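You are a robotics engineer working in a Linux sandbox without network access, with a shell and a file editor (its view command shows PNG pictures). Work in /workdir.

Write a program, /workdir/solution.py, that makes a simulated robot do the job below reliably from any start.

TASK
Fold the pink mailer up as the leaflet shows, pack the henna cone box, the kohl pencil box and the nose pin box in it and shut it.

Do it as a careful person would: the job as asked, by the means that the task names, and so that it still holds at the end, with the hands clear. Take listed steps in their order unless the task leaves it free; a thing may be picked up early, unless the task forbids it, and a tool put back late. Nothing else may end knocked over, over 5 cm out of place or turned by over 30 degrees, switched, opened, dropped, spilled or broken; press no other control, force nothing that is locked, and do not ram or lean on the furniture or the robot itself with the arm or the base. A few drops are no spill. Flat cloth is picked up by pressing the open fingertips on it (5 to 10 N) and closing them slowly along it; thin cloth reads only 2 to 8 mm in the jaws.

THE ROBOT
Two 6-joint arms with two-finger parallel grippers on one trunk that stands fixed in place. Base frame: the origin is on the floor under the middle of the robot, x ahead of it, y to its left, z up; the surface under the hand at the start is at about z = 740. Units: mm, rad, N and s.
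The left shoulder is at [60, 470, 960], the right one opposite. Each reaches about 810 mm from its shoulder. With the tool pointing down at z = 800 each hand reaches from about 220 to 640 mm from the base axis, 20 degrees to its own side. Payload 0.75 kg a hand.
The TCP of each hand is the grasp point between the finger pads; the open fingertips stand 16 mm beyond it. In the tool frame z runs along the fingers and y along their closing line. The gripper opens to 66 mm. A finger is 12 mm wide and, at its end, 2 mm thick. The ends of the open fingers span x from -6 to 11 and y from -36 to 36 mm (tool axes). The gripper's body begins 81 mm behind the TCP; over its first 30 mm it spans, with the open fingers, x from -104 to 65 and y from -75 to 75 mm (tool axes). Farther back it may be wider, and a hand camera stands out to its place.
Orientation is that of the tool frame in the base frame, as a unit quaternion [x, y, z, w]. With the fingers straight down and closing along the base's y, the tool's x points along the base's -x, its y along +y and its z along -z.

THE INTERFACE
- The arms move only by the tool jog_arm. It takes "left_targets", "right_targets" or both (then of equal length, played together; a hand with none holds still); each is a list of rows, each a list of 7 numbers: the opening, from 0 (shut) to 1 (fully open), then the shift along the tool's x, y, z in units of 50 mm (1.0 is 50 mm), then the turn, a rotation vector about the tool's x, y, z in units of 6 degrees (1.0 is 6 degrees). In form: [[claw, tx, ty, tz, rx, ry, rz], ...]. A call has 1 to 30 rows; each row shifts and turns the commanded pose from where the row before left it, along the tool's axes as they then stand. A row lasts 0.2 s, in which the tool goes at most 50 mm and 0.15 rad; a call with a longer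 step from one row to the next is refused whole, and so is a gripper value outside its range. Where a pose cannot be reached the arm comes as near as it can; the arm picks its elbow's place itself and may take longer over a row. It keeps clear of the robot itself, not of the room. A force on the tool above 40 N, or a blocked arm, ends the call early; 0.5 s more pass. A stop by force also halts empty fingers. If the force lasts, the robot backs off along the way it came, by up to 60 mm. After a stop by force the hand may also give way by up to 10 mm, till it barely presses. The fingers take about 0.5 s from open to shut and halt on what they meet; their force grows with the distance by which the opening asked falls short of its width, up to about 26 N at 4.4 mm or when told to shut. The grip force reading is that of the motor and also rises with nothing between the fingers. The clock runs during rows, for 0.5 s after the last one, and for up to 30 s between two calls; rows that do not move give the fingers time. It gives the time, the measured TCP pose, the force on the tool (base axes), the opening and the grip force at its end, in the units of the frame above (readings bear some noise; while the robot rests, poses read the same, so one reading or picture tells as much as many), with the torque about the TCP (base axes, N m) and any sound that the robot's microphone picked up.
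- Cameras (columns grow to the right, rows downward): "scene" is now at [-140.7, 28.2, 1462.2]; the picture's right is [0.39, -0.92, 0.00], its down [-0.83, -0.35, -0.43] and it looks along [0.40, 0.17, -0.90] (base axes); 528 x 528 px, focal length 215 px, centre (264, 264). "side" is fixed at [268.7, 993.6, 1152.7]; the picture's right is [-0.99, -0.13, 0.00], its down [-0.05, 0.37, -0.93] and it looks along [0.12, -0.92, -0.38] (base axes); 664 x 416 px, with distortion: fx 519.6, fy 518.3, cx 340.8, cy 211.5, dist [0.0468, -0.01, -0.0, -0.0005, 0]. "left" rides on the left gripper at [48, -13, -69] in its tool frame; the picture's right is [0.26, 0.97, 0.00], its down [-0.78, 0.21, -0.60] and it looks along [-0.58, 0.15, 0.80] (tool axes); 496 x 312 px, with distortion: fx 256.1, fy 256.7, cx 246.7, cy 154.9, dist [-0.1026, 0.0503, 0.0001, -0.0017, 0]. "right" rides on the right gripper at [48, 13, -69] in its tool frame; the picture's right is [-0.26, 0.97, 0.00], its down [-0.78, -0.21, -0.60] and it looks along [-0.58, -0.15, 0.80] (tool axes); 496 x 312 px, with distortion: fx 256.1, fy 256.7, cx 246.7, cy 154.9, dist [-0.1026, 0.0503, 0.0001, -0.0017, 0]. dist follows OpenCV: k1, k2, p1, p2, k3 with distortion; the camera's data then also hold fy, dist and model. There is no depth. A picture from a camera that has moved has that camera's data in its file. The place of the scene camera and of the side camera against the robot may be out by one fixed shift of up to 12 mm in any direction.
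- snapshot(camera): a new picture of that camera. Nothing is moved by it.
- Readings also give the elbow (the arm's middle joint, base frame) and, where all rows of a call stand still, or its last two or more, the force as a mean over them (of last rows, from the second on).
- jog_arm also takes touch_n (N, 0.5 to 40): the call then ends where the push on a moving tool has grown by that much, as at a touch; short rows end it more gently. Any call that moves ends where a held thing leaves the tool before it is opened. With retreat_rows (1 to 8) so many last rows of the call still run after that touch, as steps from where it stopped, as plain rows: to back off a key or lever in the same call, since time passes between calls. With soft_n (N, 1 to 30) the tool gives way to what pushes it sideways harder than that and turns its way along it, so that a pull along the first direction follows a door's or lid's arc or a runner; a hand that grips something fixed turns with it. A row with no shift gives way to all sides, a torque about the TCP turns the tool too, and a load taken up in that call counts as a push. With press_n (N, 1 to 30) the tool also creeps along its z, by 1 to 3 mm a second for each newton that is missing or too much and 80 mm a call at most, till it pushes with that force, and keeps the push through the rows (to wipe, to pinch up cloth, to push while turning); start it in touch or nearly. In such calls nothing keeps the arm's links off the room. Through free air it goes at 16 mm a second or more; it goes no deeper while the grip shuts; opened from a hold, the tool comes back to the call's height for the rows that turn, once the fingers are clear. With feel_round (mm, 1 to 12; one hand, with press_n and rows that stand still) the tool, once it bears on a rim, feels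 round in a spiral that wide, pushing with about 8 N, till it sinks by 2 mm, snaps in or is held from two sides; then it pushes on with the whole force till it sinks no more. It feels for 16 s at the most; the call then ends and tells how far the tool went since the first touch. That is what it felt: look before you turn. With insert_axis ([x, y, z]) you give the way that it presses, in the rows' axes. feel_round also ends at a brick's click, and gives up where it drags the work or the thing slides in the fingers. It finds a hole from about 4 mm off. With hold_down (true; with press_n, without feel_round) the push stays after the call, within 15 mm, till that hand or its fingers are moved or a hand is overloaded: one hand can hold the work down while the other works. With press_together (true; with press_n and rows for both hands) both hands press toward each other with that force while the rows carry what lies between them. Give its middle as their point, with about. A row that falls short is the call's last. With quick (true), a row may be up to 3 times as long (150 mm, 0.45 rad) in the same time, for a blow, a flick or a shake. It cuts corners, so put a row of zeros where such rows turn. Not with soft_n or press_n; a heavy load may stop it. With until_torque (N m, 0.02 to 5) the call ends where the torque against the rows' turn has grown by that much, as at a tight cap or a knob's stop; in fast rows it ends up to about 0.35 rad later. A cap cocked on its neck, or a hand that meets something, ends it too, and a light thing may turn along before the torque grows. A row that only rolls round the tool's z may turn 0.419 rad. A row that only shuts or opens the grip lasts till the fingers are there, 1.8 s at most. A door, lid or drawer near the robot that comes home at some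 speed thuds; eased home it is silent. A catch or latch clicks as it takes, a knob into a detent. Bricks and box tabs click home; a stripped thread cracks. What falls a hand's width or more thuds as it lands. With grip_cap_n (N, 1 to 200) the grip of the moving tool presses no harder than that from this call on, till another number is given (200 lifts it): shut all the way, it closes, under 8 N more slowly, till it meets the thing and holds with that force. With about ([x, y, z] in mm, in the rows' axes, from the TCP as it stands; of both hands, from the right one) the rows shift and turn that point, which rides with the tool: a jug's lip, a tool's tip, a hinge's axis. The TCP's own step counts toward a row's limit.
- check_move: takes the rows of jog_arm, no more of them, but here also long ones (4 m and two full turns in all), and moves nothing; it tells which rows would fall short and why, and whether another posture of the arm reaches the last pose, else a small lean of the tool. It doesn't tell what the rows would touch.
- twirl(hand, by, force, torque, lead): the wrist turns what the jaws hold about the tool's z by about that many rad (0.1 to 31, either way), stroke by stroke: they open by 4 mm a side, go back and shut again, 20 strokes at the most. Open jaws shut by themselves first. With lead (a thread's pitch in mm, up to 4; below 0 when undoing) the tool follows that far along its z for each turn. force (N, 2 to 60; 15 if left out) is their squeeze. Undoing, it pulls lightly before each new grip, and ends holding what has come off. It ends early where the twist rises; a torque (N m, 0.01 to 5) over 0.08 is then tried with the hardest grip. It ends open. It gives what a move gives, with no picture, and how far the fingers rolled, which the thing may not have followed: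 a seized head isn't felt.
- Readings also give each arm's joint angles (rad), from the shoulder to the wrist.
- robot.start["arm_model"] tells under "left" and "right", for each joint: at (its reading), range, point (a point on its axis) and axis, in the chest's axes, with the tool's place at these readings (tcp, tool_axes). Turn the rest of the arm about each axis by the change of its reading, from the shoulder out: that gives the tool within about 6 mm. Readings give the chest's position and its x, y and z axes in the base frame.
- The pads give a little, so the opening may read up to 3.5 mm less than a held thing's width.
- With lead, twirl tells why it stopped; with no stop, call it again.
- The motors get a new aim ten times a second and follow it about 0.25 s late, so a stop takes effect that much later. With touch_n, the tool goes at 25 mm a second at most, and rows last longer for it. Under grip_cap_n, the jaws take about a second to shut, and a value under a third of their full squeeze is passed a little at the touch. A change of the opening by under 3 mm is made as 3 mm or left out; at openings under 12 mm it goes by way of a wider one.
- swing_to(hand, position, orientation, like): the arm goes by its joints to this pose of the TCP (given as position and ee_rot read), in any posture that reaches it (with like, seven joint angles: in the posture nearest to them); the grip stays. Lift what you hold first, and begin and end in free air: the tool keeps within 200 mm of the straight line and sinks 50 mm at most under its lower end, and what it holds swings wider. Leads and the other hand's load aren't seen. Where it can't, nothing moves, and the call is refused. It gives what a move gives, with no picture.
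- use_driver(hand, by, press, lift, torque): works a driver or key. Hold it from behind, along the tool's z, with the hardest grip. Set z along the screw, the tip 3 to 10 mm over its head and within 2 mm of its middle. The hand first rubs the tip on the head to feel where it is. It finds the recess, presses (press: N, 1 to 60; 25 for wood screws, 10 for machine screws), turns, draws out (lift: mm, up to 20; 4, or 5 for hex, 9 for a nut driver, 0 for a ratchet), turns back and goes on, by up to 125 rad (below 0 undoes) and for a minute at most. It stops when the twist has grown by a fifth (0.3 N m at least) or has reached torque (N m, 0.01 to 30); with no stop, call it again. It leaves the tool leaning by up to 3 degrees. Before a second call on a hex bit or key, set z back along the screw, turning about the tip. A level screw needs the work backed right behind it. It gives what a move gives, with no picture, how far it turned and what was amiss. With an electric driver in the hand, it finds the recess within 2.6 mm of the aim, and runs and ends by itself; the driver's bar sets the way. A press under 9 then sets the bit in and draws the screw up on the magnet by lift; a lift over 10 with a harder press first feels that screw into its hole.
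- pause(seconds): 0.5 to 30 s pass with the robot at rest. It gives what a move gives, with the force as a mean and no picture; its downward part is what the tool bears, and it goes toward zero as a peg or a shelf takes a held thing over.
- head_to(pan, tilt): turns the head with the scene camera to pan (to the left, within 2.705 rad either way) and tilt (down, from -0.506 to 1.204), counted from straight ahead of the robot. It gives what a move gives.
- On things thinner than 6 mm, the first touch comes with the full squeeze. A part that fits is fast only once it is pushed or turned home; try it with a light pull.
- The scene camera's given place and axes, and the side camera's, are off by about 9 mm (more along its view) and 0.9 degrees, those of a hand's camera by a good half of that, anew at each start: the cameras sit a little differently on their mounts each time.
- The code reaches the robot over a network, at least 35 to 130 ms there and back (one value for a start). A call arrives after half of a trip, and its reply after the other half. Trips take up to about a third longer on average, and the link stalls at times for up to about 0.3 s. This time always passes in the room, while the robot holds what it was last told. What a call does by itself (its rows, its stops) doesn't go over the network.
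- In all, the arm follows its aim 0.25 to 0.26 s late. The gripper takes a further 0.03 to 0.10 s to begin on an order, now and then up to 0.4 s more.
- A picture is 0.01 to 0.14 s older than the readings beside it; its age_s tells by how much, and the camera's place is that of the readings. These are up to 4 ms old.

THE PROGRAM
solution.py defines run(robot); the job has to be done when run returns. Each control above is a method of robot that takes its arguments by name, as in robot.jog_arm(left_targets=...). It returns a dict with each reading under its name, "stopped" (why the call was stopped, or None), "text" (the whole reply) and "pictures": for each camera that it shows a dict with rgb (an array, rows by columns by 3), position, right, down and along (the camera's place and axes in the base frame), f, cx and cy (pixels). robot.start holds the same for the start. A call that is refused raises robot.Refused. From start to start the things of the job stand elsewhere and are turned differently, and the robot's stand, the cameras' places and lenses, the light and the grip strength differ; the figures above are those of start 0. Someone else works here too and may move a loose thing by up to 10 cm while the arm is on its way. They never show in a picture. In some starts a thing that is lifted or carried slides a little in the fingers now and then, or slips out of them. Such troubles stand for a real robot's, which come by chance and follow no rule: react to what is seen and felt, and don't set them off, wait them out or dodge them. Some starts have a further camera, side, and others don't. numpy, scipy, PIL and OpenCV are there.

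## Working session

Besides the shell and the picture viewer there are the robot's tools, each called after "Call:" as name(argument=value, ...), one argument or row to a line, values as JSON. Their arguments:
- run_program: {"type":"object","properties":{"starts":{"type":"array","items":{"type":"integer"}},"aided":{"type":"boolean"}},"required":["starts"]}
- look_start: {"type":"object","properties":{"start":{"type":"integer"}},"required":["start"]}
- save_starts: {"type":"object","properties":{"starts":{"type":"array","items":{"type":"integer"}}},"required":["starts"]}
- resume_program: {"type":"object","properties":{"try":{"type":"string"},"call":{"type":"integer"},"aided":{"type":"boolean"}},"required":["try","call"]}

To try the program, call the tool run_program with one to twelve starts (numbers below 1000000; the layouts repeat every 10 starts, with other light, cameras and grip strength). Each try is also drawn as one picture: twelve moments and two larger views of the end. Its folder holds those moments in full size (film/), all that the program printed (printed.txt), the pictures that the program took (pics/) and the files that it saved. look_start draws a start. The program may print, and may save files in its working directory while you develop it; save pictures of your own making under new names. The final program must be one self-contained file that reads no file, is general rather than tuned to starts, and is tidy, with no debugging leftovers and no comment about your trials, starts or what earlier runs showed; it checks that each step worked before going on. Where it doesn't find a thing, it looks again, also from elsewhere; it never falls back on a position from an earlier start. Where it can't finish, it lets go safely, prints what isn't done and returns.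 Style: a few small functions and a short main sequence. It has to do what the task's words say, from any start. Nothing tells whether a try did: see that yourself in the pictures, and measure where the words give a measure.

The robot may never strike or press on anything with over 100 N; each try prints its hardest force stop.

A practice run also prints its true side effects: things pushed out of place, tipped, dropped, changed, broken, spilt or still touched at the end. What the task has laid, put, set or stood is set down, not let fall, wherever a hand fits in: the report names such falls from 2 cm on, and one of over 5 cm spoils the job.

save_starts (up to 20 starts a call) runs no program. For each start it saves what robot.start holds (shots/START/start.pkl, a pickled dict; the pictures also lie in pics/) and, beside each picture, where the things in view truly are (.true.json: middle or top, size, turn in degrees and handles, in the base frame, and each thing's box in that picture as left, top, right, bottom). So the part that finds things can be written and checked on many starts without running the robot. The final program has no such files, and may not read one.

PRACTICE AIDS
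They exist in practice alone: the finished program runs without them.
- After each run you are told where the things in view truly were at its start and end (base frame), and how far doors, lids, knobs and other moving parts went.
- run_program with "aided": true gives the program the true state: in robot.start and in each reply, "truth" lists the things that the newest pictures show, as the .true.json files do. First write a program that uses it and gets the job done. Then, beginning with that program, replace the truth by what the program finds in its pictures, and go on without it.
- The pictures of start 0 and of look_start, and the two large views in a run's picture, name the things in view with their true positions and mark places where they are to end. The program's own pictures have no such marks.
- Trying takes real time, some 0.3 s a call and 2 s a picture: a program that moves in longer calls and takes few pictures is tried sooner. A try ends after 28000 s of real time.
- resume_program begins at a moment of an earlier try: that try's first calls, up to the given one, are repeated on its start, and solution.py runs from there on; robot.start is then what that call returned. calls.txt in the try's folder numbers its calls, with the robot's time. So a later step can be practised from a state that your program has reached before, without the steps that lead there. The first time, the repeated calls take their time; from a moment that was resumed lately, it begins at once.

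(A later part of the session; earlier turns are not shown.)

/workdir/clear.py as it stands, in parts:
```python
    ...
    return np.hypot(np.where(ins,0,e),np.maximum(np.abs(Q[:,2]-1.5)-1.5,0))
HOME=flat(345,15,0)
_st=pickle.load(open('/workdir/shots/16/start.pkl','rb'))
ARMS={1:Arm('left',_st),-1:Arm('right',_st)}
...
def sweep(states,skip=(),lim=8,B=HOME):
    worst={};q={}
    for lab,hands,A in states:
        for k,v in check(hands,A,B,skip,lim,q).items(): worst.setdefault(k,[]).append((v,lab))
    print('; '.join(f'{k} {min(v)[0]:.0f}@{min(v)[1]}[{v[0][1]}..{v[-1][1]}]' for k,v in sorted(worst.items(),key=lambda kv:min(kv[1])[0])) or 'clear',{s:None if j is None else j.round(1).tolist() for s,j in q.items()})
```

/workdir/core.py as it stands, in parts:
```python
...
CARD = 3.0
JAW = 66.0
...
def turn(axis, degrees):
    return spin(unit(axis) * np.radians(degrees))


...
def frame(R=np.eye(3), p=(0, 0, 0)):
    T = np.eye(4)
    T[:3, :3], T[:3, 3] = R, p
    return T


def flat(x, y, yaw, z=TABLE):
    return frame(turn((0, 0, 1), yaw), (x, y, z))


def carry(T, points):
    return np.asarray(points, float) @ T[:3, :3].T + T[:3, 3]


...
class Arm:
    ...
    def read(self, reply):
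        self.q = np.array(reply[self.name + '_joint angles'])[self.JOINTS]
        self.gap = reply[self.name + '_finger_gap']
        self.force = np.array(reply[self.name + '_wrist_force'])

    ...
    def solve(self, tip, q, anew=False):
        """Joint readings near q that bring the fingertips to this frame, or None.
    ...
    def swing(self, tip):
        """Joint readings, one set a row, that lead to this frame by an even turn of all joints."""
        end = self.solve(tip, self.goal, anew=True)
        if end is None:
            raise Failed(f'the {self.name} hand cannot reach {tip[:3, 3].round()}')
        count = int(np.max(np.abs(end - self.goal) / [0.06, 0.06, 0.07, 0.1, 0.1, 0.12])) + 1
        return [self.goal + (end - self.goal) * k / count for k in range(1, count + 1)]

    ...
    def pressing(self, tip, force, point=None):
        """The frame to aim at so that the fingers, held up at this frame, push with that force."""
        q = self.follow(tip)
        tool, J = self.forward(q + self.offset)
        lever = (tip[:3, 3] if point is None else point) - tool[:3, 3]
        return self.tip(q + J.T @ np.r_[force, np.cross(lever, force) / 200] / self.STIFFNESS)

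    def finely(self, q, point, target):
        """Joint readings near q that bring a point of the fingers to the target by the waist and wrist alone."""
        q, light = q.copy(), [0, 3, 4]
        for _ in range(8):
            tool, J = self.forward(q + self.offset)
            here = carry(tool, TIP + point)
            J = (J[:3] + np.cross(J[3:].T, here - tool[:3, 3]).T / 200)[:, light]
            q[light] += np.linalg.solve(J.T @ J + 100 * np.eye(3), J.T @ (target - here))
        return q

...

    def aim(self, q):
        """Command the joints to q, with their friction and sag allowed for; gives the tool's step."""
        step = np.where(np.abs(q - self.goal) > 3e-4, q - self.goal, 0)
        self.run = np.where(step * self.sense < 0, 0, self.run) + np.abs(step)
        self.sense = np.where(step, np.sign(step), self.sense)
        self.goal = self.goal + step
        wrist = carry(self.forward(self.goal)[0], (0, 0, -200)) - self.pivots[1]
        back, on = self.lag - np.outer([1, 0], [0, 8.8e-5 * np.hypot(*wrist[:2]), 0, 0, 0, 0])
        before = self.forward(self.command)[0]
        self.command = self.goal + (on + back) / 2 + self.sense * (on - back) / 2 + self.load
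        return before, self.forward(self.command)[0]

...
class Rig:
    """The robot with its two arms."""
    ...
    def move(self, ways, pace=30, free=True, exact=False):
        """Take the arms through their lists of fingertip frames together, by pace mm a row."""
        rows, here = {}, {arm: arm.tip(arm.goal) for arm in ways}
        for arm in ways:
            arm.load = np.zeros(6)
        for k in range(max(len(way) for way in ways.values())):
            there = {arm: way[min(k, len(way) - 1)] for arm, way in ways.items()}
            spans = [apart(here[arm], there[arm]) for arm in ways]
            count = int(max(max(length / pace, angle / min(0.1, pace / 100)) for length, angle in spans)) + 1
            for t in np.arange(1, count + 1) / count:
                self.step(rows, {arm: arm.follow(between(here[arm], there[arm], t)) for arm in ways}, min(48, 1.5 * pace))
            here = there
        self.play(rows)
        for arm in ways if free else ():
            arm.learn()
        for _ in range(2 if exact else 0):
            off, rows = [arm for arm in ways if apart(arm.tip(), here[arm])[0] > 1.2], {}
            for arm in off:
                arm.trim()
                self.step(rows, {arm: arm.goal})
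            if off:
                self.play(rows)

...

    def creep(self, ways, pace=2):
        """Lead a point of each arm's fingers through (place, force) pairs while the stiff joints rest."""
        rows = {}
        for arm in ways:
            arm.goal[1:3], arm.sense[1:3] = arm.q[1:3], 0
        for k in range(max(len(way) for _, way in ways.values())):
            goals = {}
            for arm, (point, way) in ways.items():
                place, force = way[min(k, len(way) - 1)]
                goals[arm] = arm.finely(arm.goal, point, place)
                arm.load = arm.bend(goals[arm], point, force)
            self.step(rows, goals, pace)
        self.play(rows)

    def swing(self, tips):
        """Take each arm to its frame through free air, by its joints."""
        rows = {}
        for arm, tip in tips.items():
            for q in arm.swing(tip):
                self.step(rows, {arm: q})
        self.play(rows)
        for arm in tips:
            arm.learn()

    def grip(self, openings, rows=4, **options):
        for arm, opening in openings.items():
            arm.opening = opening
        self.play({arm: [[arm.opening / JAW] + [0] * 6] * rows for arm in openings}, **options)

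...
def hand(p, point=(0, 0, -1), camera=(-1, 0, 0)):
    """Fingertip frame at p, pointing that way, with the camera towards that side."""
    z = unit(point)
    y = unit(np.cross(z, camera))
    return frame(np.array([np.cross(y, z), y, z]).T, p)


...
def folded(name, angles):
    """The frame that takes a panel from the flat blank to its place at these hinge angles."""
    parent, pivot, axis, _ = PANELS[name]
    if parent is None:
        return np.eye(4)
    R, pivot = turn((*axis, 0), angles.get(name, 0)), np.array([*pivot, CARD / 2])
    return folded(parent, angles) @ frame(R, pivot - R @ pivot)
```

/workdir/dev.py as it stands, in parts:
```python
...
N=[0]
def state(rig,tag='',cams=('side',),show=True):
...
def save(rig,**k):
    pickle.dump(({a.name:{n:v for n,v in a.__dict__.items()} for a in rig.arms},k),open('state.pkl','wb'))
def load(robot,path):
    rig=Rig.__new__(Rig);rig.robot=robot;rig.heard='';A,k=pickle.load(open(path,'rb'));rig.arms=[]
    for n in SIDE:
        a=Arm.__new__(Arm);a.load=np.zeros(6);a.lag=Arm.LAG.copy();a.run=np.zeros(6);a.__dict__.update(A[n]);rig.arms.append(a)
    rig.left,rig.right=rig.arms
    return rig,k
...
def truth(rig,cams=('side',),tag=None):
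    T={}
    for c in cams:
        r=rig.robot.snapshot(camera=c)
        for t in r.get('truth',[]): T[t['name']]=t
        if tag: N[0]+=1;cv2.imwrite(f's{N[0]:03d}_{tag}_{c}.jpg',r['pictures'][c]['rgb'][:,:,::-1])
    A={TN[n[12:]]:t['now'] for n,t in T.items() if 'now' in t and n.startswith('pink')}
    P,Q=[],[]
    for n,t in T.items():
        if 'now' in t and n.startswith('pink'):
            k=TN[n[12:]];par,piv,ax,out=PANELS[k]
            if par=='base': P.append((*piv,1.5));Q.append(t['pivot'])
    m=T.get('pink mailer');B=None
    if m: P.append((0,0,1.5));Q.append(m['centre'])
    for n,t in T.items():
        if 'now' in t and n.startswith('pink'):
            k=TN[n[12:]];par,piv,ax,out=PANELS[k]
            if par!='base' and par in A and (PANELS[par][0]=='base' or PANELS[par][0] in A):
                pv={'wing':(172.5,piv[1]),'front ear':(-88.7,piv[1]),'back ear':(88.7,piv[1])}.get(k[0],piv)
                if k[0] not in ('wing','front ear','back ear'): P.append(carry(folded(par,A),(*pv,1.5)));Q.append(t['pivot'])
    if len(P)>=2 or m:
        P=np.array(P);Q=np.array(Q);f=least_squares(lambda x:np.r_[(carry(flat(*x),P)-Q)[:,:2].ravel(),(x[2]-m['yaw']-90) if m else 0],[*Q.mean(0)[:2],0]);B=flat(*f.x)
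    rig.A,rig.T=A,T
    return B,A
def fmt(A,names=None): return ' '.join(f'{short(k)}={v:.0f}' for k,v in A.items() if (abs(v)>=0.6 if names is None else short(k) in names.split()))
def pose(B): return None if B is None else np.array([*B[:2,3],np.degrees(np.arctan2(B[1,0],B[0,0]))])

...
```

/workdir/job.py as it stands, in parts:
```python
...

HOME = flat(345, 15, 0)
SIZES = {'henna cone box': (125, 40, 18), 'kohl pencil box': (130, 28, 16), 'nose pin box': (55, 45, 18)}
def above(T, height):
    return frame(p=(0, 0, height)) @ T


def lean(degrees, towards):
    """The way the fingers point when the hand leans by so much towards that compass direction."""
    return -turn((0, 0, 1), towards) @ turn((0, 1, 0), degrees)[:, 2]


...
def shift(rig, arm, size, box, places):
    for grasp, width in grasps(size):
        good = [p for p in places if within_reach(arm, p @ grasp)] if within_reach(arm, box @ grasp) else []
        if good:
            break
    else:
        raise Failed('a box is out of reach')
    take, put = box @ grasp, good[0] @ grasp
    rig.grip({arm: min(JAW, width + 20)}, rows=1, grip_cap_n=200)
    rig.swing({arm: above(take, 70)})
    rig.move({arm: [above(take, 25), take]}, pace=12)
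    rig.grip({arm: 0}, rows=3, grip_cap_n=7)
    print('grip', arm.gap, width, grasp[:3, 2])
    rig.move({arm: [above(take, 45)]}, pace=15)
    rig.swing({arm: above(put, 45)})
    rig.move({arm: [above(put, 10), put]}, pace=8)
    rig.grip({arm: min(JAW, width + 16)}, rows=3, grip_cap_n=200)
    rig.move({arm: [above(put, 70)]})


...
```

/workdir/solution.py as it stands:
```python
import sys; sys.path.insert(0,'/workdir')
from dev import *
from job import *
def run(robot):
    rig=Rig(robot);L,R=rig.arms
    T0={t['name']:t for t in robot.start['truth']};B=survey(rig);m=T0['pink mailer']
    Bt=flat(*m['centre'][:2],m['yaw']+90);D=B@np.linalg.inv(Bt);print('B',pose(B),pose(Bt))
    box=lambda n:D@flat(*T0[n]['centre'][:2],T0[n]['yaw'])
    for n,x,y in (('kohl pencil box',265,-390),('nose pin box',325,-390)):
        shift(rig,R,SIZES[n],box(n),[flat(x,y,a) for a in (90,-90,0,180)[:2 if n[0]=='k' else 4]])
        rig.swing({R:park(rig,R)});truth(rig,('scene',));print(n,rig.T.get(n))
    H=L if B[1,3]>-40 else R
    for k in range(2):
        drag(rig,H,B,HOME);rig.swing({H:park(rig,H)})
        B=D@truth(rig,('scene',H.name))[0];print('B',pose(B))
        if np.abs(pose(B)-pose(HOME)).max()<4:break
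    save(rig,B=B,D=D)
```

```bash
cd /workdir && sed -i 's/above(take, 45)/above(take, 85)/; s/above(put, 45)/above(put, 85)/; s/above(put, 70)/above(put, 85)/; s/above(take, 70)/above(take, 85)/' job.py && sed -i "s/('nose pin box',325,-390)/('nose pin box',325,-400)/; s/for a in (90,-90,0,180)\[:2 if n\[0\]=='k' else 4\]/for a in (90,-90)/" solution.py && cat > t1.py <<'E'
from clear import *
from job import *
# front wall: lift + overfold by left vertical open hand, pin by right
H=HOME
def pin(u,v,t,az,cam,w=4): return H@hand((u,v,w),lean(t,az),cam)
for name,P,g in (('u33,gap30',pin(33,-40,35,-90,(0,1,0)),30),('cam dn',pin(33,-40,35,-90,(0,-1,0)),30),('v axis',pin(35,-55,20,0,(-1,0,0)),66),('v axis0',pin(35,-65,0,0,(-1,0,0)),66)):
  for v in (45,65):
    st=[]
    for a in (0,20,40,60,80,100,120,140,160,170):
        r=np.interp(a,(0,50,90),(66,66,45));c,s=np.cos(np.radians(a)),np.sin(np.radians(a))
        gap=np.interp(a,(0,50,90),(45,45,66))
        T=H@hand((-56.5-r*c-2*s,v,1.5+r*s-2*c*(a>50)),lean(6,180),(0,-1,0));T=T@frame(p=(0,np.sign(T[0,1])*gap/2,0))
        st.append((a,{1:(T,gap),-1:(P,g)},{'front':a}))
    print(name,v,end=': ');sweep(st,skip=('Rtip+/base','Rtip-/base','Rfin+/base','Rfin-/base'),lim=8)
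E
python3 t1.py
```

```text
u33,gap30 45: Lrail/plate -12@0[0..20]; hands -1@160[140..170]; Ltip+/front 0@60[0..170]; Lfin+/front 0@80[60..120]; Rfin-/front 0@160[140..170]; Rfin-/Rfe 2@140[140..140]; Ltip-/front 3@0[0..0]; Rrail/Rfe 4@100[100..100]; Rtip+/back 5@0[0..170]; Rfin+/back 6@0[0..170] {1: [1.0, 0.7, 1.4, -0.1, 0.9, 2.6], -1: [0.8, 0.7, 1.7, 1.0, 0.5, 1.5]}
u33,gap30 65: Lrail/plate -12@0[0..20]; Ltip+/front 0@60[0..170]; Lfin+/front 0@80[60..120]; Rfin-/front 0@160[140..170]; Rfin-/Rfe 2@140[140..140]; Ltip-/front 3@0[0..0]; Rrail/Rfe 4@100[100..100]; Rtip+/back 5@0[0..170]; Rfin+/back 6@0[0..170] {1: [0.9, 0.7, 1.5, -0.1, 0.9, 2.6], -1: [0.8, 0.7, 1.7, 1.0, 0.5, 1.5]}
cam dn 45: hands -23@120[100..170]; Lrail/plate -12@0[0..20]; Ltip+/front 0@60[0..170]; Lfin+/front 0@80[60..120]; Rfin+/front 1@140[140..170]; Ltip-/front 3@0[0..0]; Rtip-/back 6@0[0..170]; Rfin-/back 6@0[0..170]; Rfin+/Rfe 7@140[140..140]; Rrail/Rfe 7@100[100..100] {1: [1.0, 0.7, 1.4, -0.1, 0.9, 2.6], -1: [0.8, 0.7, 1.6, 1.0, 0.5, -1.6]}
cam dn 65: hands -12@120[100..160]; Lrail/plate -12@0[0..20]; Ltip+/front 0@60[0..170]; Lfin+/front 0@80[60..120]; Rfin+/front 1@140[140..170]; Ltip-/front 3@0[0..0]; Rtip-/back 6@0[0..170]; Rfin-/back 6@0[0..170]; Rfin+/Rfe 7@140[140..140]; Rrail/Rfe 7@100[100..100] {1: [0.9, 0.7, 1.5, -0.1, 0.9, 2.6], -1: [0.8, 0.7, 1.6, 1.0, 0.5, -1.6]}
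v axis 45: hands -19@170[100..170]; Lrail/plate -12@0[0..20]; Ltip+/front 0@60[0..170]; Lfin+/front 0@80[60..120]; Ltip-/front 3@0[0..0] {1: [1.0, 0.7, 1.4, -0.1, 0.9, 2.6], -1: [0.8, 1.1, 0.7, 0.3, 1.5, 0.8]}
v axis 65: Lrail/plate -12@0[0..20]; hands -9@170[120..170]; Ltip+/front 0@60[0..170]; Lfin+/front 0@80[60..120]; Ltip-/front 3@0[0..0] {1: [0.9, 0.7, 1.5, -0.1, 0.9, 2.6], -1: [0.8, 1.1, 0.7, 0.3, 1.5, 0.8]}
v axis0 45: hands -23@160[80..170]; Lrail/plate -12@0[0..20]; Ltip+/front 0@60[0..170]; Lfin+/front 0@80[60..120]; Rtip-/Ro 1@0[0..170]; Ltip-/front 3@0[0..0] {1: [1.0, 0.7, 1.4, -0.1, 0.9, 2.6], -1: [0.9, 0.9, 1.2, 0.0, 1.1, 0.9]}
v axis0 65: hands -23@160[100..170]; Lrail/plate -12@0[0..20]; Ltip+/front 0@60[0..170]; Lfin+/front 0@80[60..120]; Rtip-/Ro 1@0[0..170]; Ltip-/front 3@0[0..0] {1: [0.9, 0.7, 1.5, -0.1, 0.9, 2.6], -1: [0.9, 0.9, 1.2, 0.0, 1.1, 0.9]}
```

Call:
run_program(
  starts=[16],
  aided=true,
)

```text
start 16: the program crashed; ended at 113 s after 46 calls; force stops 0; side effects: eid pin is still touched; picture: runs/024_start16/film.png
truly, at the start (base frame, mm): pink mailer middle [330.0, 42.0, 741.0], turned -94.0 degrees; henna cone box middle [614.0, 385.0, 749.0], turned -178.0 degrees; pink mailer inside top [334.0, 42.0, 743.0], turned -94.0 degrees; kohl pencil box middle [559.0, -178.0, 748.0], turned -93.0 degrees; nose pin box middle [668.0, -114.0, 749.0], turned 90.0 degrees; pink mailer left outer wall middle [339.0, 172.0, 741.0], turned to -0.0 degrees (shut 90.0, open 0.0); pink mailer left wall top middle [341.0, 207.0, 741.0], turned to 0.0 degrees (shut 90.0, open 0.0); pink mailer left front ear middle [252.0, 168.0, 741.0], turned to -0.0 degrees (shut 90.0, open 0.0); pink mailer left inner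 wall middle [343.0, 241.0, 741.0], turned to 0.0 degrees (shut 90.0, open 0.0); pink mailer left back ear middle [424.0, 157.0, 741.0], turned to 0.0 degrees (shut 90.0, open 0.0); pink mailer front wall middle [243.0, 48.0, 741.0], turned to -0.0 degrees (shut 90.0, open 0.0); pink mailer right outer wall middle [322.0, -87.0, 741.0], turned to -0.0 degrees (shut 90.0, open 0.0); pink mailer right front ear middle [236.0, -72.0, 741.0], turned to -0.0 degrees (shut 90.0, open 0.0); pink mailer right wall top middle [320.0, -122.0, 741.0], turned to 0.0 degrees (shut 90.0, open 0.0); pink mailer right inner wall middle [317.0, -156.0, 741.0], turned to 0.0 degrees (shut 90.0, open 0.0); pink mailer back wall middle [418.0, 37.0, 741.0], turned to -0.0 degrees (shut 90.0, open 0.0)
truly, at the end (base frame, mm): pink mailer middle [330.0, 42.0, 741.0], turned -94.0 degrees; henna cone box middle [614.0, 385.0, 749.0], turned -178.0 degrees; pink mailer inside top [334.0, 42.0, 743.0], turned -94.0 degrees; kohl pencil box middle [271.0, -388.0, 748.0], turned 90.0 degrees; nose pin box middle [346.0, -394.0, 833.0], turned 89.0 degrees; scrap tray middle [423.0, -320.0, 751.0], turned -90.0 degrees; incense burner middle [423.0, -550.0, 771.0], turned -90.0 degrees; pierced copper dome middle [543.0, -350.0, 769.0], turned 90.0 degrees; clay guard ring middle [543.0, -450.0, 749.0], turned 90.0 degrees; pink mailer right inner wall middle [317.0, -156.0, 741.0], turned to 0.0 degrees (shut 90.0, open 0.0); pink mailer left inner wall middle [343.0, 241.0, 741.0], turned to 0.0 degrees (shut 90.0, open 0.0); pink mailer left wall top middle [341.0, 207.0, 741.0], turned to 0.0 degrees (shut 90.0, open 0.0); pink mailer right wall top middle [320.0, -122.0, 741.0], turned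 to 0.0 degrees (shut 90.0, open 0.0); pink mailer left outer wall middle [339.0, 172.0, 741.0], turned to -0.0 degrees (shut 90.0, open 0.0); pink mailer left front ear middle [252.0, 168.0, 741.0], turned to -0.0 degrees (shut 90.0, open 0.0); pink mailer left back ear middle [424.0, 157.0, 741.0], turned to 0.0 degrees (shut 90.0, open 0.0)
truly, parts that move: pink mailer left outer wall turns from 90 (shut) to 0 (open) degrees: -0 at the start, -0 to -0 on the way, -0 at the end; pink mailer left wall top turns from 90 (shut) to 0 (open) degrees: 0 at the start, 0 to 0 on the way, 0 at the end; pink mailer left front ear turns from 90 (shut) to 0 (open) degrees: -0 at the start, -0 to -0 on the way, -0 at the end; pink mailer left inner wall turns from 90 (shut) to 0 (open) degrees: 0 at the start, 0 to 0 on the way, 0 at the end; pink mailer left back ear turns from 90 (shut) to 0 (open) degrees: 0 at the start, 0 to 0 on the way, 0 at the end; pink mailer front wall turns from 90 (shut) to 0 (open) degrees: -0 at the start, -0 to -0 on the way, -0 at the end; pink mailer right outer wall turns from 90 (shut) to 0 (open) degrees: -0 at the start, -0 to -0 on the way, -0 at the end; pink mailer right front ear turns from 90 (shut) to 0 (open) degrees: -0 at the start, -0 to -0 on the way, -0 at the end
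B [327.   40.5  -3.7] [330.  42.  -4.]
grip 27.5 28 [ 0.  0. -1.]
kohl pencil box {'name': 'kohl pencil box', 'centre': [271.0, -388.0, 748.0], 'size': [130.0, 28.0, 16.0], 'yaw': 90.0, 'tilt': 0, 'foot_top_z': [740.0, 756.0]}
grip 55.1 55 [ 0.1 -0.7 -0.7]
Traceback (most recent call last):
  File "solution.py", line 10, in run
    shift(rig,R,SIZES[n],box(n),[flat(x,y,a) for a in (90,-90)])
    ~~~~~^^^^^^^^^^^^^^^^^^^^^^^^^^^^^^^^^^^^^^^^^^^^^^^^^^^^^^^
  File "/workdir/job.py", line 44, in shift
    rig.swing({arm: above(put, 85)})
    ~~~~~~~~~^^^^^^^^^^^^^^^^^^^^^^^
  File "/workdir/core.py", line 297, in swing
    self.play(rows)
    ~~~~~~~~~^^^^^^
  File "/workdir/dev.py", line 71, in _logged
    _play(self,rows,**o)
    ~~~~~^^^^^^^^^^^^^^^
  File "/workdir/core.py", line 236, in play
    raise Failed(f"a move was cut short: {reply['stopped'] or [l for l in reply['text'].splitlines() if 'reach' in l]}")
core.Failed: a move was cut short: ["right hand out of reach, approached as far as the arm can: row 29 (row 29: the arm would meet the robot's body; short by 18.0 mm and 0.017 rad)"]
```

```bash
cd /workdir && python3 - <<'E'
s=open('core.py').read()
s=s.replace('''        """Take the arms through their lists of fingertip frames together, by pace mm a row."""''','''        """Take the arms through their lists of fingertip frames together, by pace mm a row.

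        A frame may come paired with the opening that the fingers take on the way to it."""''')
s=s.replace('''            there = {arm: way[min(k, len(way) - 1)] for arm, way in ways.items()}
''','''            there = {arm: way[min(k, len(way) - 1)] for arm, way in ways.items()}
            for arm in ways:
                if isinstance(there[arm], tuple):
                    there[arm], arm.opening = there[arm]
''')
a=s.index("    def finely(");b=s.index("    def aim(");s=s[:a]+s[b:]
a=s.index("    def creep(");b=s.index("    def swing(self, tips)");s=s[:a]+s[b:]
open('core.py','w').write(s)
s=open('job.py').read()
s=s.replace("HOME = flat(345, 15, 0)","HOME = flat(352, 15, 0)")
s+='''

# ---------------------------------------------------------------- folding

def by_finger(tip, side, gap=JAW):
    """The hand's frame that puts the finger on that side where the tip frame has the middle."""
    return tip @ frame(p=(0, -np.sign(tip[:3, 1] @ side) * gap / 2, 0))


def crease(u, v, towards):
    """A frame on a crease, with its y pointing out along the panel in that compass direction."""
    return flat(u, v, towards - 90, 0) @ frame(p=(u, v, 0) @ np.zeros((3, 3)))


def polar(r, degrees, behind=0):
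    """A place in a crease's frame, r along the raised panel and so far behind its middle."""
    return carry(frame(turn((1, 0, 0), degrees), (0, 0, CARD / 2)), (0, r, -behind))


def upright(p, camera, sideways=0):
    """The open hand, nearly upright in a crease's frame, with its outer fingertip at p."""
    return by_finger(hand(p, turn((0, 1, 0), -sideways * camera) @ lean(5.5, 90), (camera, 0, 0)), (0, 1, 0))


def pin(rig, arm, tip, force=22, retreat=70):
    rig.grip({arm: JAW}, rows=1)
    rig.swing({arm: above(tip, retreat)})
    rig.move({arm: [above(tip, 10)]}, exact=True)
    rig.move({arm: [above(tip, 4), arm.pressing(above(tip, 4), (0, 0, -force))]}, pace=3, free=False)
    arm.pinned = tip
    print('pin', arm.force, arm.tip()[:3, 3] - tip[:3, 3])


def unpin(rig, arm, height=90):
    rig.move({arm: [above(arm.pinned, 14)]}, pace=5, free=False)
    rig.move({arm: [above(arm.pinned, height)]})


def lift_edge(rig, arm, M, r, camera, top):
    """Press one finger's pad against the edge of a flat panel and raise it to that angle."""
    def at(v, w):
        return M @ upright((0, v, w), camera)
    rig.grip({arm: JAW}, rows=1, grip_cap_n=200)
    rig.swing({arm: at(r + 3, 90)})
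    rig.move({arm: [at(r + 3, 7)]})
    for w in (1, 0, -1, -2):
        rig.move({arm: [at(r + 3, w)]}, pace=2, free=False)
        if arm.force[2] > 4.5:
            break
    rig.grip({arm: 0}, rows=3, grip_cap_n=5)
    rig.move({arm: [at(r + 3, 2)]}, pace=1.5, free=False)
    print('edge', w, arm.gap)
    for first, last, pace in ((3, 9, 1.5), (12, top, 3)):
        rig.move({arm: [at(*polar(r, a)[1:] + (6, 0.5)) for a in range(first, last + 1, 3)]}, pace=pace, free=False)


def fold_over(rig, arm, M, r, camera, last=170):
    lift_edge(rig, arm, M, r, camera, 54)
    rig.move({arm: [M @ upright((0, 30, 48), camera), M @ upright((0, 16, 43), camera)]}, pace=4, free=False)
    print('up', arm.gap, arm.force)
    rig.grip({arm: JAW}, rows=2, grip_cap_n=200)
    arc = [M @ upright(polar(43, a, 2), camera) for a in (*range(80, last, 15), last)]
    rig.move({arm: arc}, pace=8, free=False)
    rig.peek('over')
    rig.move({arm: arc[::-1] + [M @ upright((0, 14, 50), camera), M @ upright((0, 14, 100), camera)]}, pace=12, free=False)


def ramp(v, w, a, yaw, rise):
    """The open left hand with its lower finger under the back wall, which stands at angle a."""
    tip = by_finger(hand((102, v, w), lean(90 - rise, 90), (-1, 0, 0)), (0, 0, -1))
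    about = frame(p=(102, v, w)) @ frame(turn((0, 0, 1), -yaw)) @ frame(p=(-102, -v, -w))
    return folded('back', {'back': a}) @ about @ tip


def back_push(a, tilt, az, v=70, r=46):
    return hand(carry(folded('back', {'back': a}), (56.5 + r, v, -1)), lean(tilt, az), (0, 0, -1) if tilt > 1 else (0, 1, 0))
'''
s=s.replace(" @ frame(p=(u, v, 0) @ np.zeros((3, 3)))","")
open('job.py','w').write(s)
s=open('dev.py').read()
s+='''
def peek(rig,tag,cams=('side','scene'),names=None):
    B,A=truth(rig,cams,tag);print(f'[{N[0]}]',tag,pose(B),fmt(A,names),'F',*[a.force.round().astype(int) for a in rig.arms],'gap',*[round(a.gap) for a in rig.arms]);return B
Rig.peek=peek
'''
s=s.replace("if tag: N[0]+=1;cv2","if tag and c==cams[0]: N[0]+=1;cv2")
open('dev.py','w').write(s)
s=open('clear.py').read().replace("HOME=flat(345,15,0)","from job import *")
open('clear.py','w').write(s)
s=open('solution.py').read().replace(",('nose pin box',325,-400))",",)")
open('solution.py','w').write(s)
E
cat > t1.py <<'E'
from clear import *
H=HOME
P=H@hand((55,-40,4),lean(35,-90),(0,1,0))
M=crease(-56.5,55,180)
cam=-1
print(upright((0,0,0),cam)[:3,:3], (M@upright((0,0,0),cam))[:3,0])
sweep([(a,{1:(H@M@upright(polar(66 if a<60 else 43,a,2),cam),66),-1:(P,66)},{'front':a}) for a in (0,20,40,80,100,120,140,160,170)],skip=('Rtip+/ba','Rtip-/ba','Rfin+/ba','Rfin-/ba'))
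P=H@hand((-18,-53,4),lean(0,0),(1,0,0))
A={'front':88}
st=[(f'v{v}',{1:(H@ramp(v,2,0,0,28),66),-1:(P,66)},{**A,('back ear',1):35}) for v in (160,120,85)]
st+=[(a,{1:(H@ramp(80,-1,a,np.interp(a,(0,90),(0,25)),np.interp(a,(0,20,70),(28,28,5))),66),-1:(P,66)},{**A,'back':a,('back ear',1):np.interp(a,(0,20,70),(30,30,7))}) for a in (5,20,40,60,80,90,100)]
sweep(st,skip=('Rtip+/bas','Rtip-/bas','Rfin+/bas','Rfin-/bas'))
P=H@hand((0,-170,4),lean(35,-90),(0,1,0))
for az in (90,75):
  st=[(a,{1:(H@back_push(a,np.interp(a,(47,90,130),(65,55,35)),np.interp(a,(47,90,130),(az,65,70))),0),-1:(P,66)},{**A,'back':a,'lid':min(0,(151-a)*2),('back ear',1):np.interp(a,(47,80),(35,5))}) for a in (47,60,75,90,110,130,150,168)]
  sweep(st,skip=('Rtip+/R','Rtip-/R'))
E
python3 t1.py
```

```text
[[-1.   0.  -0. ]
 [ 0.   1.  -0.1]
 [ 0.  -0.1 -1. ]] [-0. -1.  0.]
Ltip+/table -1@0[0..0]; Ltip+/front 0@80[0..170]; Lfin+/front 0@80[0..120]; Lrail/plate 0@0[0..0]; Rfin-/front 3@160[140..170]; Ltip-/front 3@0[0..0]; Ltip-/base 3@0[0..0]; Rfin-/Rfe 6@140[140..140]; Ltip+/base 8@170[170..170] {1: [0.9, 0.7, 1.4, -0.1, 0.9, 2.6], -1: [0.7, 0.8, 1.5, 0.9, 0.6, 1.6]}Traceback (most recent call last):
  File "/workdir/t1.py", line 12, in <module>
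    sweep(st,skip=('Rtip+/bas','Rtip-/bas','Rfin+/bas','Rfin-/bas'))
    ~~~~~^^^^^^^^^^^^^^^^^^^^^^^^^^^^^^^^^^^^^^^^^^^^^^^^^^^^^^^^^^^
  File "/workdir/clear.py", line 54, in sweep
    print('; '.join(f'{k} {min(v)[0]:.0f}@{min(v)[1]}[{v[0][1]}..{v[-1][1]}]' for k,v in sorted(worst.items(),key=lambda kv:min(kv[1])[0])) or 'clear',{s:None if j is None else j.round(1).tolist() for s,j in q.items()})
                                                                                         ~~~~~~^^^^^^^^^^^^^^^^^^^^^^^^^^^^^^^^^^^^^^^^^^^
  File "/workdir/clear.py", line 54, in <lambda>
    print('; '.join(f'{k} {min(v)[0]:.0f}@{min(v)[1]}[{v[0][1]}..{v[-1][1]}]' for k,v in sorted(worst.items(),key=lambda kv:min(kv[1])[0])) or 'clear',{s:None if j is None else j.round(1).tolist() for s,j in q.items()})
                                                                                                                            ~~~^^^^^^^
TypeError: '<' not supported between instances of 'int' and 'str'
```

Call:
run_program(
  starts=[16],
  aided=true,
)

```text
start 16: the program ran to its end; ended at 112 s after 51 calls; force stops 0; side effects: none; picture: runs/025_start16/film.png
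truly, at the start (base frame, mm): pink mailer middle [330.0, 42.0, 741.0], turned -94.0 degrees; henna cone box middle [614.0, 385.0, 749.0], turned -178.0 degrees; pink mailer inside top [334.0, 42.0, 743.0], turned -94.0 degrees; kohl pencil box middle [559.0, -178.0, 748.0], turned -93.0 degrees; nose pin box middle [668.0, -114.0, 749.0], turned 90.0 degrees; pink mailer left outer wall middle [339.0, 172.0, 741.0], turned to -0.0 degrees (shut 90.0, open 0.0); pink mailer left wall top middle [341.0, 207.0, 741.0], turned to 0.0 degrees (shut 90.0, open 0.0); pink mailer left front ear middle [252.0, 168.0, 741.0], turned to -0.0 degrees (shut 90.0, open 0.0); pink mailer left inner wall middle [343.0, 241.0, 741.0], turned to 0.0 degrees (shut 90.0, open 0.0); pink mailer left back ear middle [424.0, 157.0, 741.0], turned to 0.0 degrees (shut 90.0, open 0.0); pink mailer front wall middle [243.0, 48.0, 741.0], turned to -0.0 degrees (shut 90.0, open 0.0); pink mailer right outer wall middle [322.0, -87.0, 741.0], turned to -0.0 degrees (shut 90.0, open 0.0); pink mailer right front ear middle [236.0, -72.0, 741.0], turned to -0.0 degrees (shut 90.0, open 0.0); pink mailer right wall top middle [320.0, -122.0, 741.0], turned to 0.0 degrees (shut 90.0, open 0.0); pink mailer right inner wall middle [317.0, -156.0, 741.0], turned to 0.0 degrees (shut 90.0, open 0.0); pink mailer back wall middle [418.0, 37.0, 741.0], turned to -0.0 degrees (shut 90.0, open 0.0)
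truly, at the end (base frame, mm): pink mailer middle [351.0, 18.0, 742.0], turned -91.0 degrees; henna cone box middle [614.0, 385.0, 749.0], turned -178.0 degrees; pink mailer inside top [355.0, 18.0, 743.0], turned -91.0 degrees; kohl pencil box middle [272.0, -388.0, 748.0], turned 90.0 degrees; nose pin box middle [668.0, -114.0, 749.0], turned 90.0 degrees; scrap tray middle [423.0, -320.0, 751.0], turned -90.0 degrees; pink mailer left inner wall middle [356.0, 217.0, 742.0], turned to -0.0 degrees (shut 90.0, open 0.0); pink mailer left wall top middle [355.0, 183.0, 742.0], turned to -0.0 degrees (shut 90.0, open 0.0); pink mailer right inner wall middle [347.0, -181.0, 742.0], turned to -0.0 degrees (shut 90.0, open 0.0); pink mailer left outer wall middle [354.0, 148.0, 742.0], turned to 0.0 degrees (shut 90.0, open 0.0); pink mailer right wall top middle [348.0, -147.0, 742.0], turned to -0.0 degrees (shut 90.0, open 0.0); pierced copper dome middle [543.0, -350.0, 769.0], turned 90.0 degrees; pink mailer left front ear middle [267.0, 140.0, 742.0], turned to 0.0 degrees (shut 90.0, open 0.0); incense burner middle [423.0, -550.0, 771.0], turned -90.0 degrees; pink mailer right outer wall middle [348.0, -112.0, 742.0], turned to 0.0 degrees (shut 90.0, open 0.0); pink mailer left back ear middle [440.0, 136.0, 742.0], turned to 0.0 degrees (shut 90.0, open 0.0)
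truly, parts that move: pink mailer left outer wall turns from 90 (shut) to 0 (open) degrees: -0 at the start, -0 to -0 on the way, 0 at the end; pink mailer left wall top turns from 90 (shut) to 0 (open) degrees: 0 at the start, 0 to 0 on the way, -0 at the end; pink mailer left front ear turns from 90 (shut) to 0 (open) degrees: -0 at the start, -0 to -0 on the way, 0 at the end; pink mailer left inner wall turns from 90 (shut) to 0 (open) degrees: 0 at the start, 0 to 0 on the way, -0 at the end; pink mailer left back ear turns from 90 (shut) to 0 (open) degrees: 0 at the start, 0 to 0 on the way, 0 at the end; pink mailer front wall turns from 90 (shut) to 0 (open) degrees: -0 at the start, -0 to 0.1 on the way, 0.1 at the end; pink mailer right outer wall turns from 90 (shut) to 0 (open) degrees: -0 at the start, -0 to 0.1 on the way, 0 at the end; pink mailer right front ear turns from 90 (shut) to 0 (open) degrees: -0 at the start, -0 to -0 on the way, 0 at the end
B [327.3  41.4  -3.7] [330.  42.  -4.]
grip 27.5 28 [ 0.  0. -1.]
kohl pencil box {'name': 'kohl pencil box', 'centre': [272.0, -388.0, 748.0], 'size': [130.0, 28.0, 16.0], 'yaw': 90.0, 'tilt': 0, 'foot_top_z': [740.0, 756.0]}
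press [ 2.6 -5.1 13.6]
dragged [-5.9  8.5 17. ] [-2.4 30.7  6.2]
B [348.7  17.6  -0.9]
```

```bash
cd /workdir && sed -i 's/worst.setdefault(k,\[\]).append((v,lab))/worst.setdefault(k,[]).append((v,str(lab)))/' clear.py && python3 t1.py | tail -3
cat > solution.py <<'E'
import sys; sys.path.insert(0,'/workdir')
from dev import *
from job import *
def run(robot):
    rig,k=load(robot,'/workdir/runs/025_start16/state.pkl');L,R=rig.arms;B,D=k['B'],k['D']
    try:
        pin(rig,R,B@hand((55,-40,3),lean(35,-90),(0,1,0)))
        B=D@rig.peek('pinned')
        fold_over(rig,L,B@crease(-56.5,55,180),63.1,-1)
        B=D@rig.peek('front')
    finally: save(rig,B=B,D=D)
E
```

```text
L IK -99@100[100..100]; Ltip+/back 0@20[v85..100]; Lfin+/back 0@100[v85..100]; Lfin+/Lbe 0@100[v85..100]; Lfin+/Lw 0@100[40..100]; Rcam/lid 0@100[100..100]; Ltip+/Lbe 1@v85[v85..100]; Lfin+/lid 3@90[40..100]; Lrail/table 6@5[v160..5]; Ltip+/lid 8@100[90..100] {1: None, -1: [1.0, 0.8, 1.3, -0.0, 1.0, -2.1]}
Ltip+/back 0@150[47..168]; Lfin+/back 0@47[47..168]; Lfin+/lid 0@47[47..110]; Lfin+/Lbe 0@47[47..75]; Lfin+/Lw 0@47[47..75]; Ltip-/back 0@130[47..168]; Lfin-/back 0@47[47..168]; Lfin-/Lbe 0@47[47..130]; Lrail/Lw 0@110[47..130]; Lfin-/lid 0@75[60..130]; Lfin-/Lw 0@75[60..110]; Ld405/Lw 1@75[75..75]; Rfin+/Ri 4@110[47..168]; Rfin-/Ri 4@110[47..168]; Lbody/Lw 6@75[75..75]; Ltip-/lid 6@110[75..130]; Ltip+/lid 6@60[47..90]; Ltip+/base 8@168[168..168]; Ltip-/base 8@168[168..168] {1: [0.7, 0.7, 1.7, 0.9, 0.8, -1.9], -1: [0.6, 0.6, 2.1, 1.4, 0.5, 0.9]}
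Ltip+/back 0@150[47..168]; Lfin+/back 0@47[47..168]; Lfin+/lid 0@47[47..110]; Lfin+/Lbe 0@47[47..75]; Lfin+/Lw 0@47[47..75]; Ltip-/back 0@130[47..168]; Lfin-/back 0@47[47..168]; Lfin-/lid 0@60[47..130]; Lfin-/Lbe 0@47[47..130]; Lfin-/Lw 0@60[47..110]; Lrail/Lw 0@110[47..130]; Ld405/Lw 1@60[60..75]; Lbody/Lw 3@60[60..75]; Rfin+/Ri 4@110[47..168]; Rfin-/Ri 4@110[47..168]; Ltip+/lid 6@60[47..90]; Ltip-/lid 6@110[60..130]; Ltip+/base 8@168[168..168]; Ltip-/base 8@168[168..168] {1: [0.7, 0.7, 1.7, 0.9, 0.8, -1.9], -1: [0.6, 0.6, 2.1, 1.4, 0.5, 0.9]}
```

Call:
resume_program(
  try="025_start16",
  call=51,
  aided=true,
)

```text
start 16: the program crashed; ended at 128 s after 9 calls; force stops 0; side effects: eid box is still touched; eid box back is still touched; picture: runs/026_start16/film.png
truly, at the start (base frame, mm): pink mailer middle [330.0, 42.0, 741.0], turned -94.0 degrees; henna cone box middle [614.0, 385.0, 749.0], turned -178.0 degrees; pink mailer inside top [334.0, 42.0, 743.0], turned -94.0 degrees; kohl pencil box middle [559.0, -178.0, 748.0], turned -93.0 degrees; nose pin box middle [668.0, -114.0, 749.0], turned 90.0 degrees; pink mailer left outer wall middle [339.0, 172.0, 741.0], turned to -0.0 degrees (shut 90.0, open 0.0); pink mailer left wall top middle [341.0, 207.0, 741.0], turned to 0.0 degrees (shut 90.0, open 0.0); pink mailer left front ear middle [252.0, 168.0, 741.0], turned to -0.0 degrees (shut 90.0, open 0.0); pink mailer left inner wall middle [343.0, 241.0, 741.0], turned to 0.0 degrees (shut 90.0, open 0.0); pink mailer left back ear middle [424.0, 157.0, 741.0], turned to 0.0 degrees (shut 90.0, open 0.0); pink mailer front wall middle [243.0, 48.0, 741.0], turned to -0.0 degrees (shut 90.0, open 0.0); pink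 mailer right outer wall middle [322.0, -87.0, 741.0], turned to -0.0 degrees (shut 90.0, open 0.0); pink mailer right front ear middle [236.0, -72.0, 741.0], turned to -0.0 degrees (shut 90.0, open 0.0); pink mailer right wall top middle [320.0, -122.0, 741.0], turned to 0.0 degrees (shut 90.0, open 0.0); pink mailer right inner wall middle [317.0, -156.0, 741.0], turned to 0.0 degrees (shut 90.0, open 0.0); pink mailer back wall middle [418.0, 37.0, 741.0], turned to -0.0 degrees (shut 90.0, open 0.0)
truly, at the end (base frame, mm): pink mailer middle [351.0, 18.0, 741.0], turned -91.0 degrees; henna cone box middle [614.0, 385.0, 749.0], turned -178.0 degrees; pink mailer inside top [355.0, 17.0, 743.0], turned -91.0 degrees; kohl pencil box middle [272.0, -388.0, 748.0], turned 90.0 degrees; nose pin box middle [668.0, -114.0, 749.0], turned 90.0 degrees; pink mailer back wall middle [439.0, 16.0, 741.0], turned to -0.0 degrees (shut 90.0, open 0.0); pink mailer front wall middle [263.0, 20.0, 742.0], turned to 0.1 degrees (shut 90.0, open 0.0); pink mailer left front ear middle [267.0, 139.0, 742.0], turned to 0.0 degrees (shut 90.0, open 0.0); pink mailer right back ear middle [435.0, -104.0, 742.0], turned to 0.0 degrees (shut 90.0, open 0.0); pink mailer right outer wall middle [348.0, -112.0, 742.0], turned to 0.0 degrees (shut 90.0, open 0.0); pink mailer left outer wall middle [354.0, 148.0, 742.0], turned to 0.0 degrees (shut 90.0, open 0.0); pink mailer right wall top middle [347.0, -147.0, 742.0], turned to -0.0 degrees (shut 90.0, open 0.0); pink mailer lid middle [525.0, 14.0, 741.0], turned to 0.0 degrees (shut 90.0, open 0.0); pink mailer right lid wing middle [523.0, -97.0, 742.0], turned to 0.0 degrees (shut 90.0, open 0.0); pink mailer left wall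 top middle [355.0, 182.0, 742.0], turned to -0.0 degrees (shut 90.0, open 0.0); pink mailer right inner wall middle [346.0, -182.0, 742.0], turned to -0.0 degrees (shut 90.0, open 0.0)
truly, parts that move: pink mailer left outer wall turns from 90 (shut) to 0 (open) degrees: -0 at the start, -0 to -0 on the way, 0 at the end; pink mailer left wall top turns from 90 (shut) to 0 (open) degrees: 0 at the start, 0 to 0 on the way, -0 at the end; pink mailer left front ear turns from 90 (shut) to 0 (open) degrees: -0 at the start, -0 to -0 on the way, 0 at the end; pink mailer left inner wall turns from 90 (shut) to 0 (open) degrees: 0 at the start, 0 to 0 on the way, -0 at the end; pink mailer left back ear turns from 90 (shut) to 0 (open) degrees: 0 at the start, 0 to 0 on the way, 0 at the end; pink mailer front wall turns from 90 (shut) to 0 (open) degrees: -0 at the start, -0 to 0.1 on the way, 0.1 at the end; pink mailer right outer wall turns from 90 (shut) to 0 (open) degrees: -0 at the start, -0 to 0.1 on the way, 0 at the end; pink mailer right front ear turns from 90 (shut) to 0 (open) degrees: -0 at the start, -0 to -0 on the way, 0 at the end
pin [ 4.7  6.3 21.1] [ 0.1 -0.7  2.3]
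[1] pinned [350.7  17.6  -1.3]  F [ 5 -2  0] [ 5  6 21] gap 66 66
Traceback (most recent call last):
  File "solution.py", line 9, in run
    fold_over(rig,L,B@crease(-56.5,55,180),63.1,-1)
    ~~~~~~~~~^^^^^^^^^^^^^^^^^^^^^^^^^^^^^^^^^^^^^^
  File "/workdir/job.py", line 120, in fold_over
    lift_edge(rig, arm, M, r, camera, 54)
    ~~~~~~~~~^^^^^^^^^^^^^^^^^^^^^^^^^^^^
  File "/workdir/job.py", line 107, in lift_edge
    rig.move({arm: [at(r + 3, 7)]})
    ~~~~~~~~^^^^^^^^^^^^^^^^^^^^^^^
  File "/workdir/core.py", line 247, in move
    self.play(rows)
    ~~~~~~~~~^^^^^^
  File "/workdir/dev.py", line 71, in _logged
    _play(self,rows,**o)
    ~~~~~^^^^^^^^^^^^^^^
  File "/workdir/core.py", line 221, in play
    raise Failed(f"a move was cut short: {reply['stopped'] or [l for l in reply['text'].splitlines() if 'reach' in l]}")
core.Failed: a move was cut short: ["left hand out of reach, approached as far as the arm can: row 3 (row 3: the arm would meet the robot's body; short by 7.0 mm and 0.0 rad)"]
```

```bash
cd /workdir && sed -i 's/HOME = flat(352, 15, 0)/HOME = flat(342, 15, 0)/' job.py && cat > t1.py <<'E'
from clear import *
H=HOME;L=ARMS[1]
print(L.range.T.round(2))
q=None
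for a in (0,20,40,60,80,90,100,110):
    T=H@ramp(80,-1,a,np.interp(a,(0,90),(0,25)),np.interp(a,(0,20,70),(28,28,5)))
    q=L.solve(T,L.zero,anew=True);print(a,None if q is None else q.round(2).tolist(),T[:3,2].round(2).tolist(),(T[:3,3]-216*T[:3,2]).round())
E
python3 t1.py
```

```text
[[-3.  -1.8  0.  -3.  -1.8 -3. ]
 [ 3.   1.2  3.1  3.   2.2  3. ]]
0 [0.48, 0.84, 1.68, 1.65, 0.91, -0.86] [-0.0, -0.88, -0.47] [444. 270. 870.]
20 [0.51, 0.76, 1.82, 1.8, 0.84, -1.33] [0.08, -0.88, -0.47] [413. 269. 883.]
40 [0.5, 0.75, 1.9, 1.91, 0.98, -1.82] [0.07, -0.93, -0.36] [399. 285. 870.]
60 [0.49, 0.75, 1.94, 1.87, 1.06, -2.19] [0.0, -0.94, -0.33] [394. 294. 865.]
80 [0.52, 0.7, 2.02, 1.91, 0.99, -2.56] [0.02, -0.92, -0.39] [372. 292. 874.]
90 [0.57, 0.67, 2.1, 2.04, 0.93, -2.81] [0.09, -0.9, -0.42] [349. 287. 877.]
100 None [0.16, -0.9, -0.4] [327. 287. 866.]
110 [0.65, 0.71, 2.21, 2.39, 1.03, 2.89] [0.23, -0.9, -0.37] [306. 287. 852.]
```

```bash
cd /workdir && python3 - <<'E'
s=open('job.py').read()
a=s.index("def ramp(")
s=s[:a]+'''def posed(p, tilt, towards, roll=0):
    """The hand leaning by tilt towards a compass direction; unrolled, its camera is on its lower side."""
    R = turn((0, 0, 1), towards) @ turn((0, 1, 0), tilt) @ np.diag([1, -1, -1]) @ turn((0, 0, 1), roll)
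    return frame(R, p)


def behind_back_wall(a, v, r=46, off=2.5):
    return carry(folded('back', {'back': a}), (56.5 + r, v, CARD / 2 - off))


def ramp(p, roll):
    """The open left hand, nearly level, with its lower fingertip at p."""
    return posed(p, 62, 90, 90 - roll) @ frame(p=(0, -RS * JAW / 2, 0))
RS=1
'''
open('job.py','w').write(s)
E
cat > t1.py <<'E'
from clear import *
import job
H=HOME
T=posed((0,0,0),62,90,90);print(T[:3,:3].round(2));T=posed((0,0,0),62,90,60);print(T[:3,:3].round(2))
E
python3 t1.py
```

```text
[[ 1.   0.  -0. ]
 [-0.  -0.5 -0.9]
 [-0.   0.9 -0.5]]
[[ 0.9  0.5 -0. ]
 [ 0.2 -0.4 -0.9]
 [-0.4  0.8 -0.5]]
```

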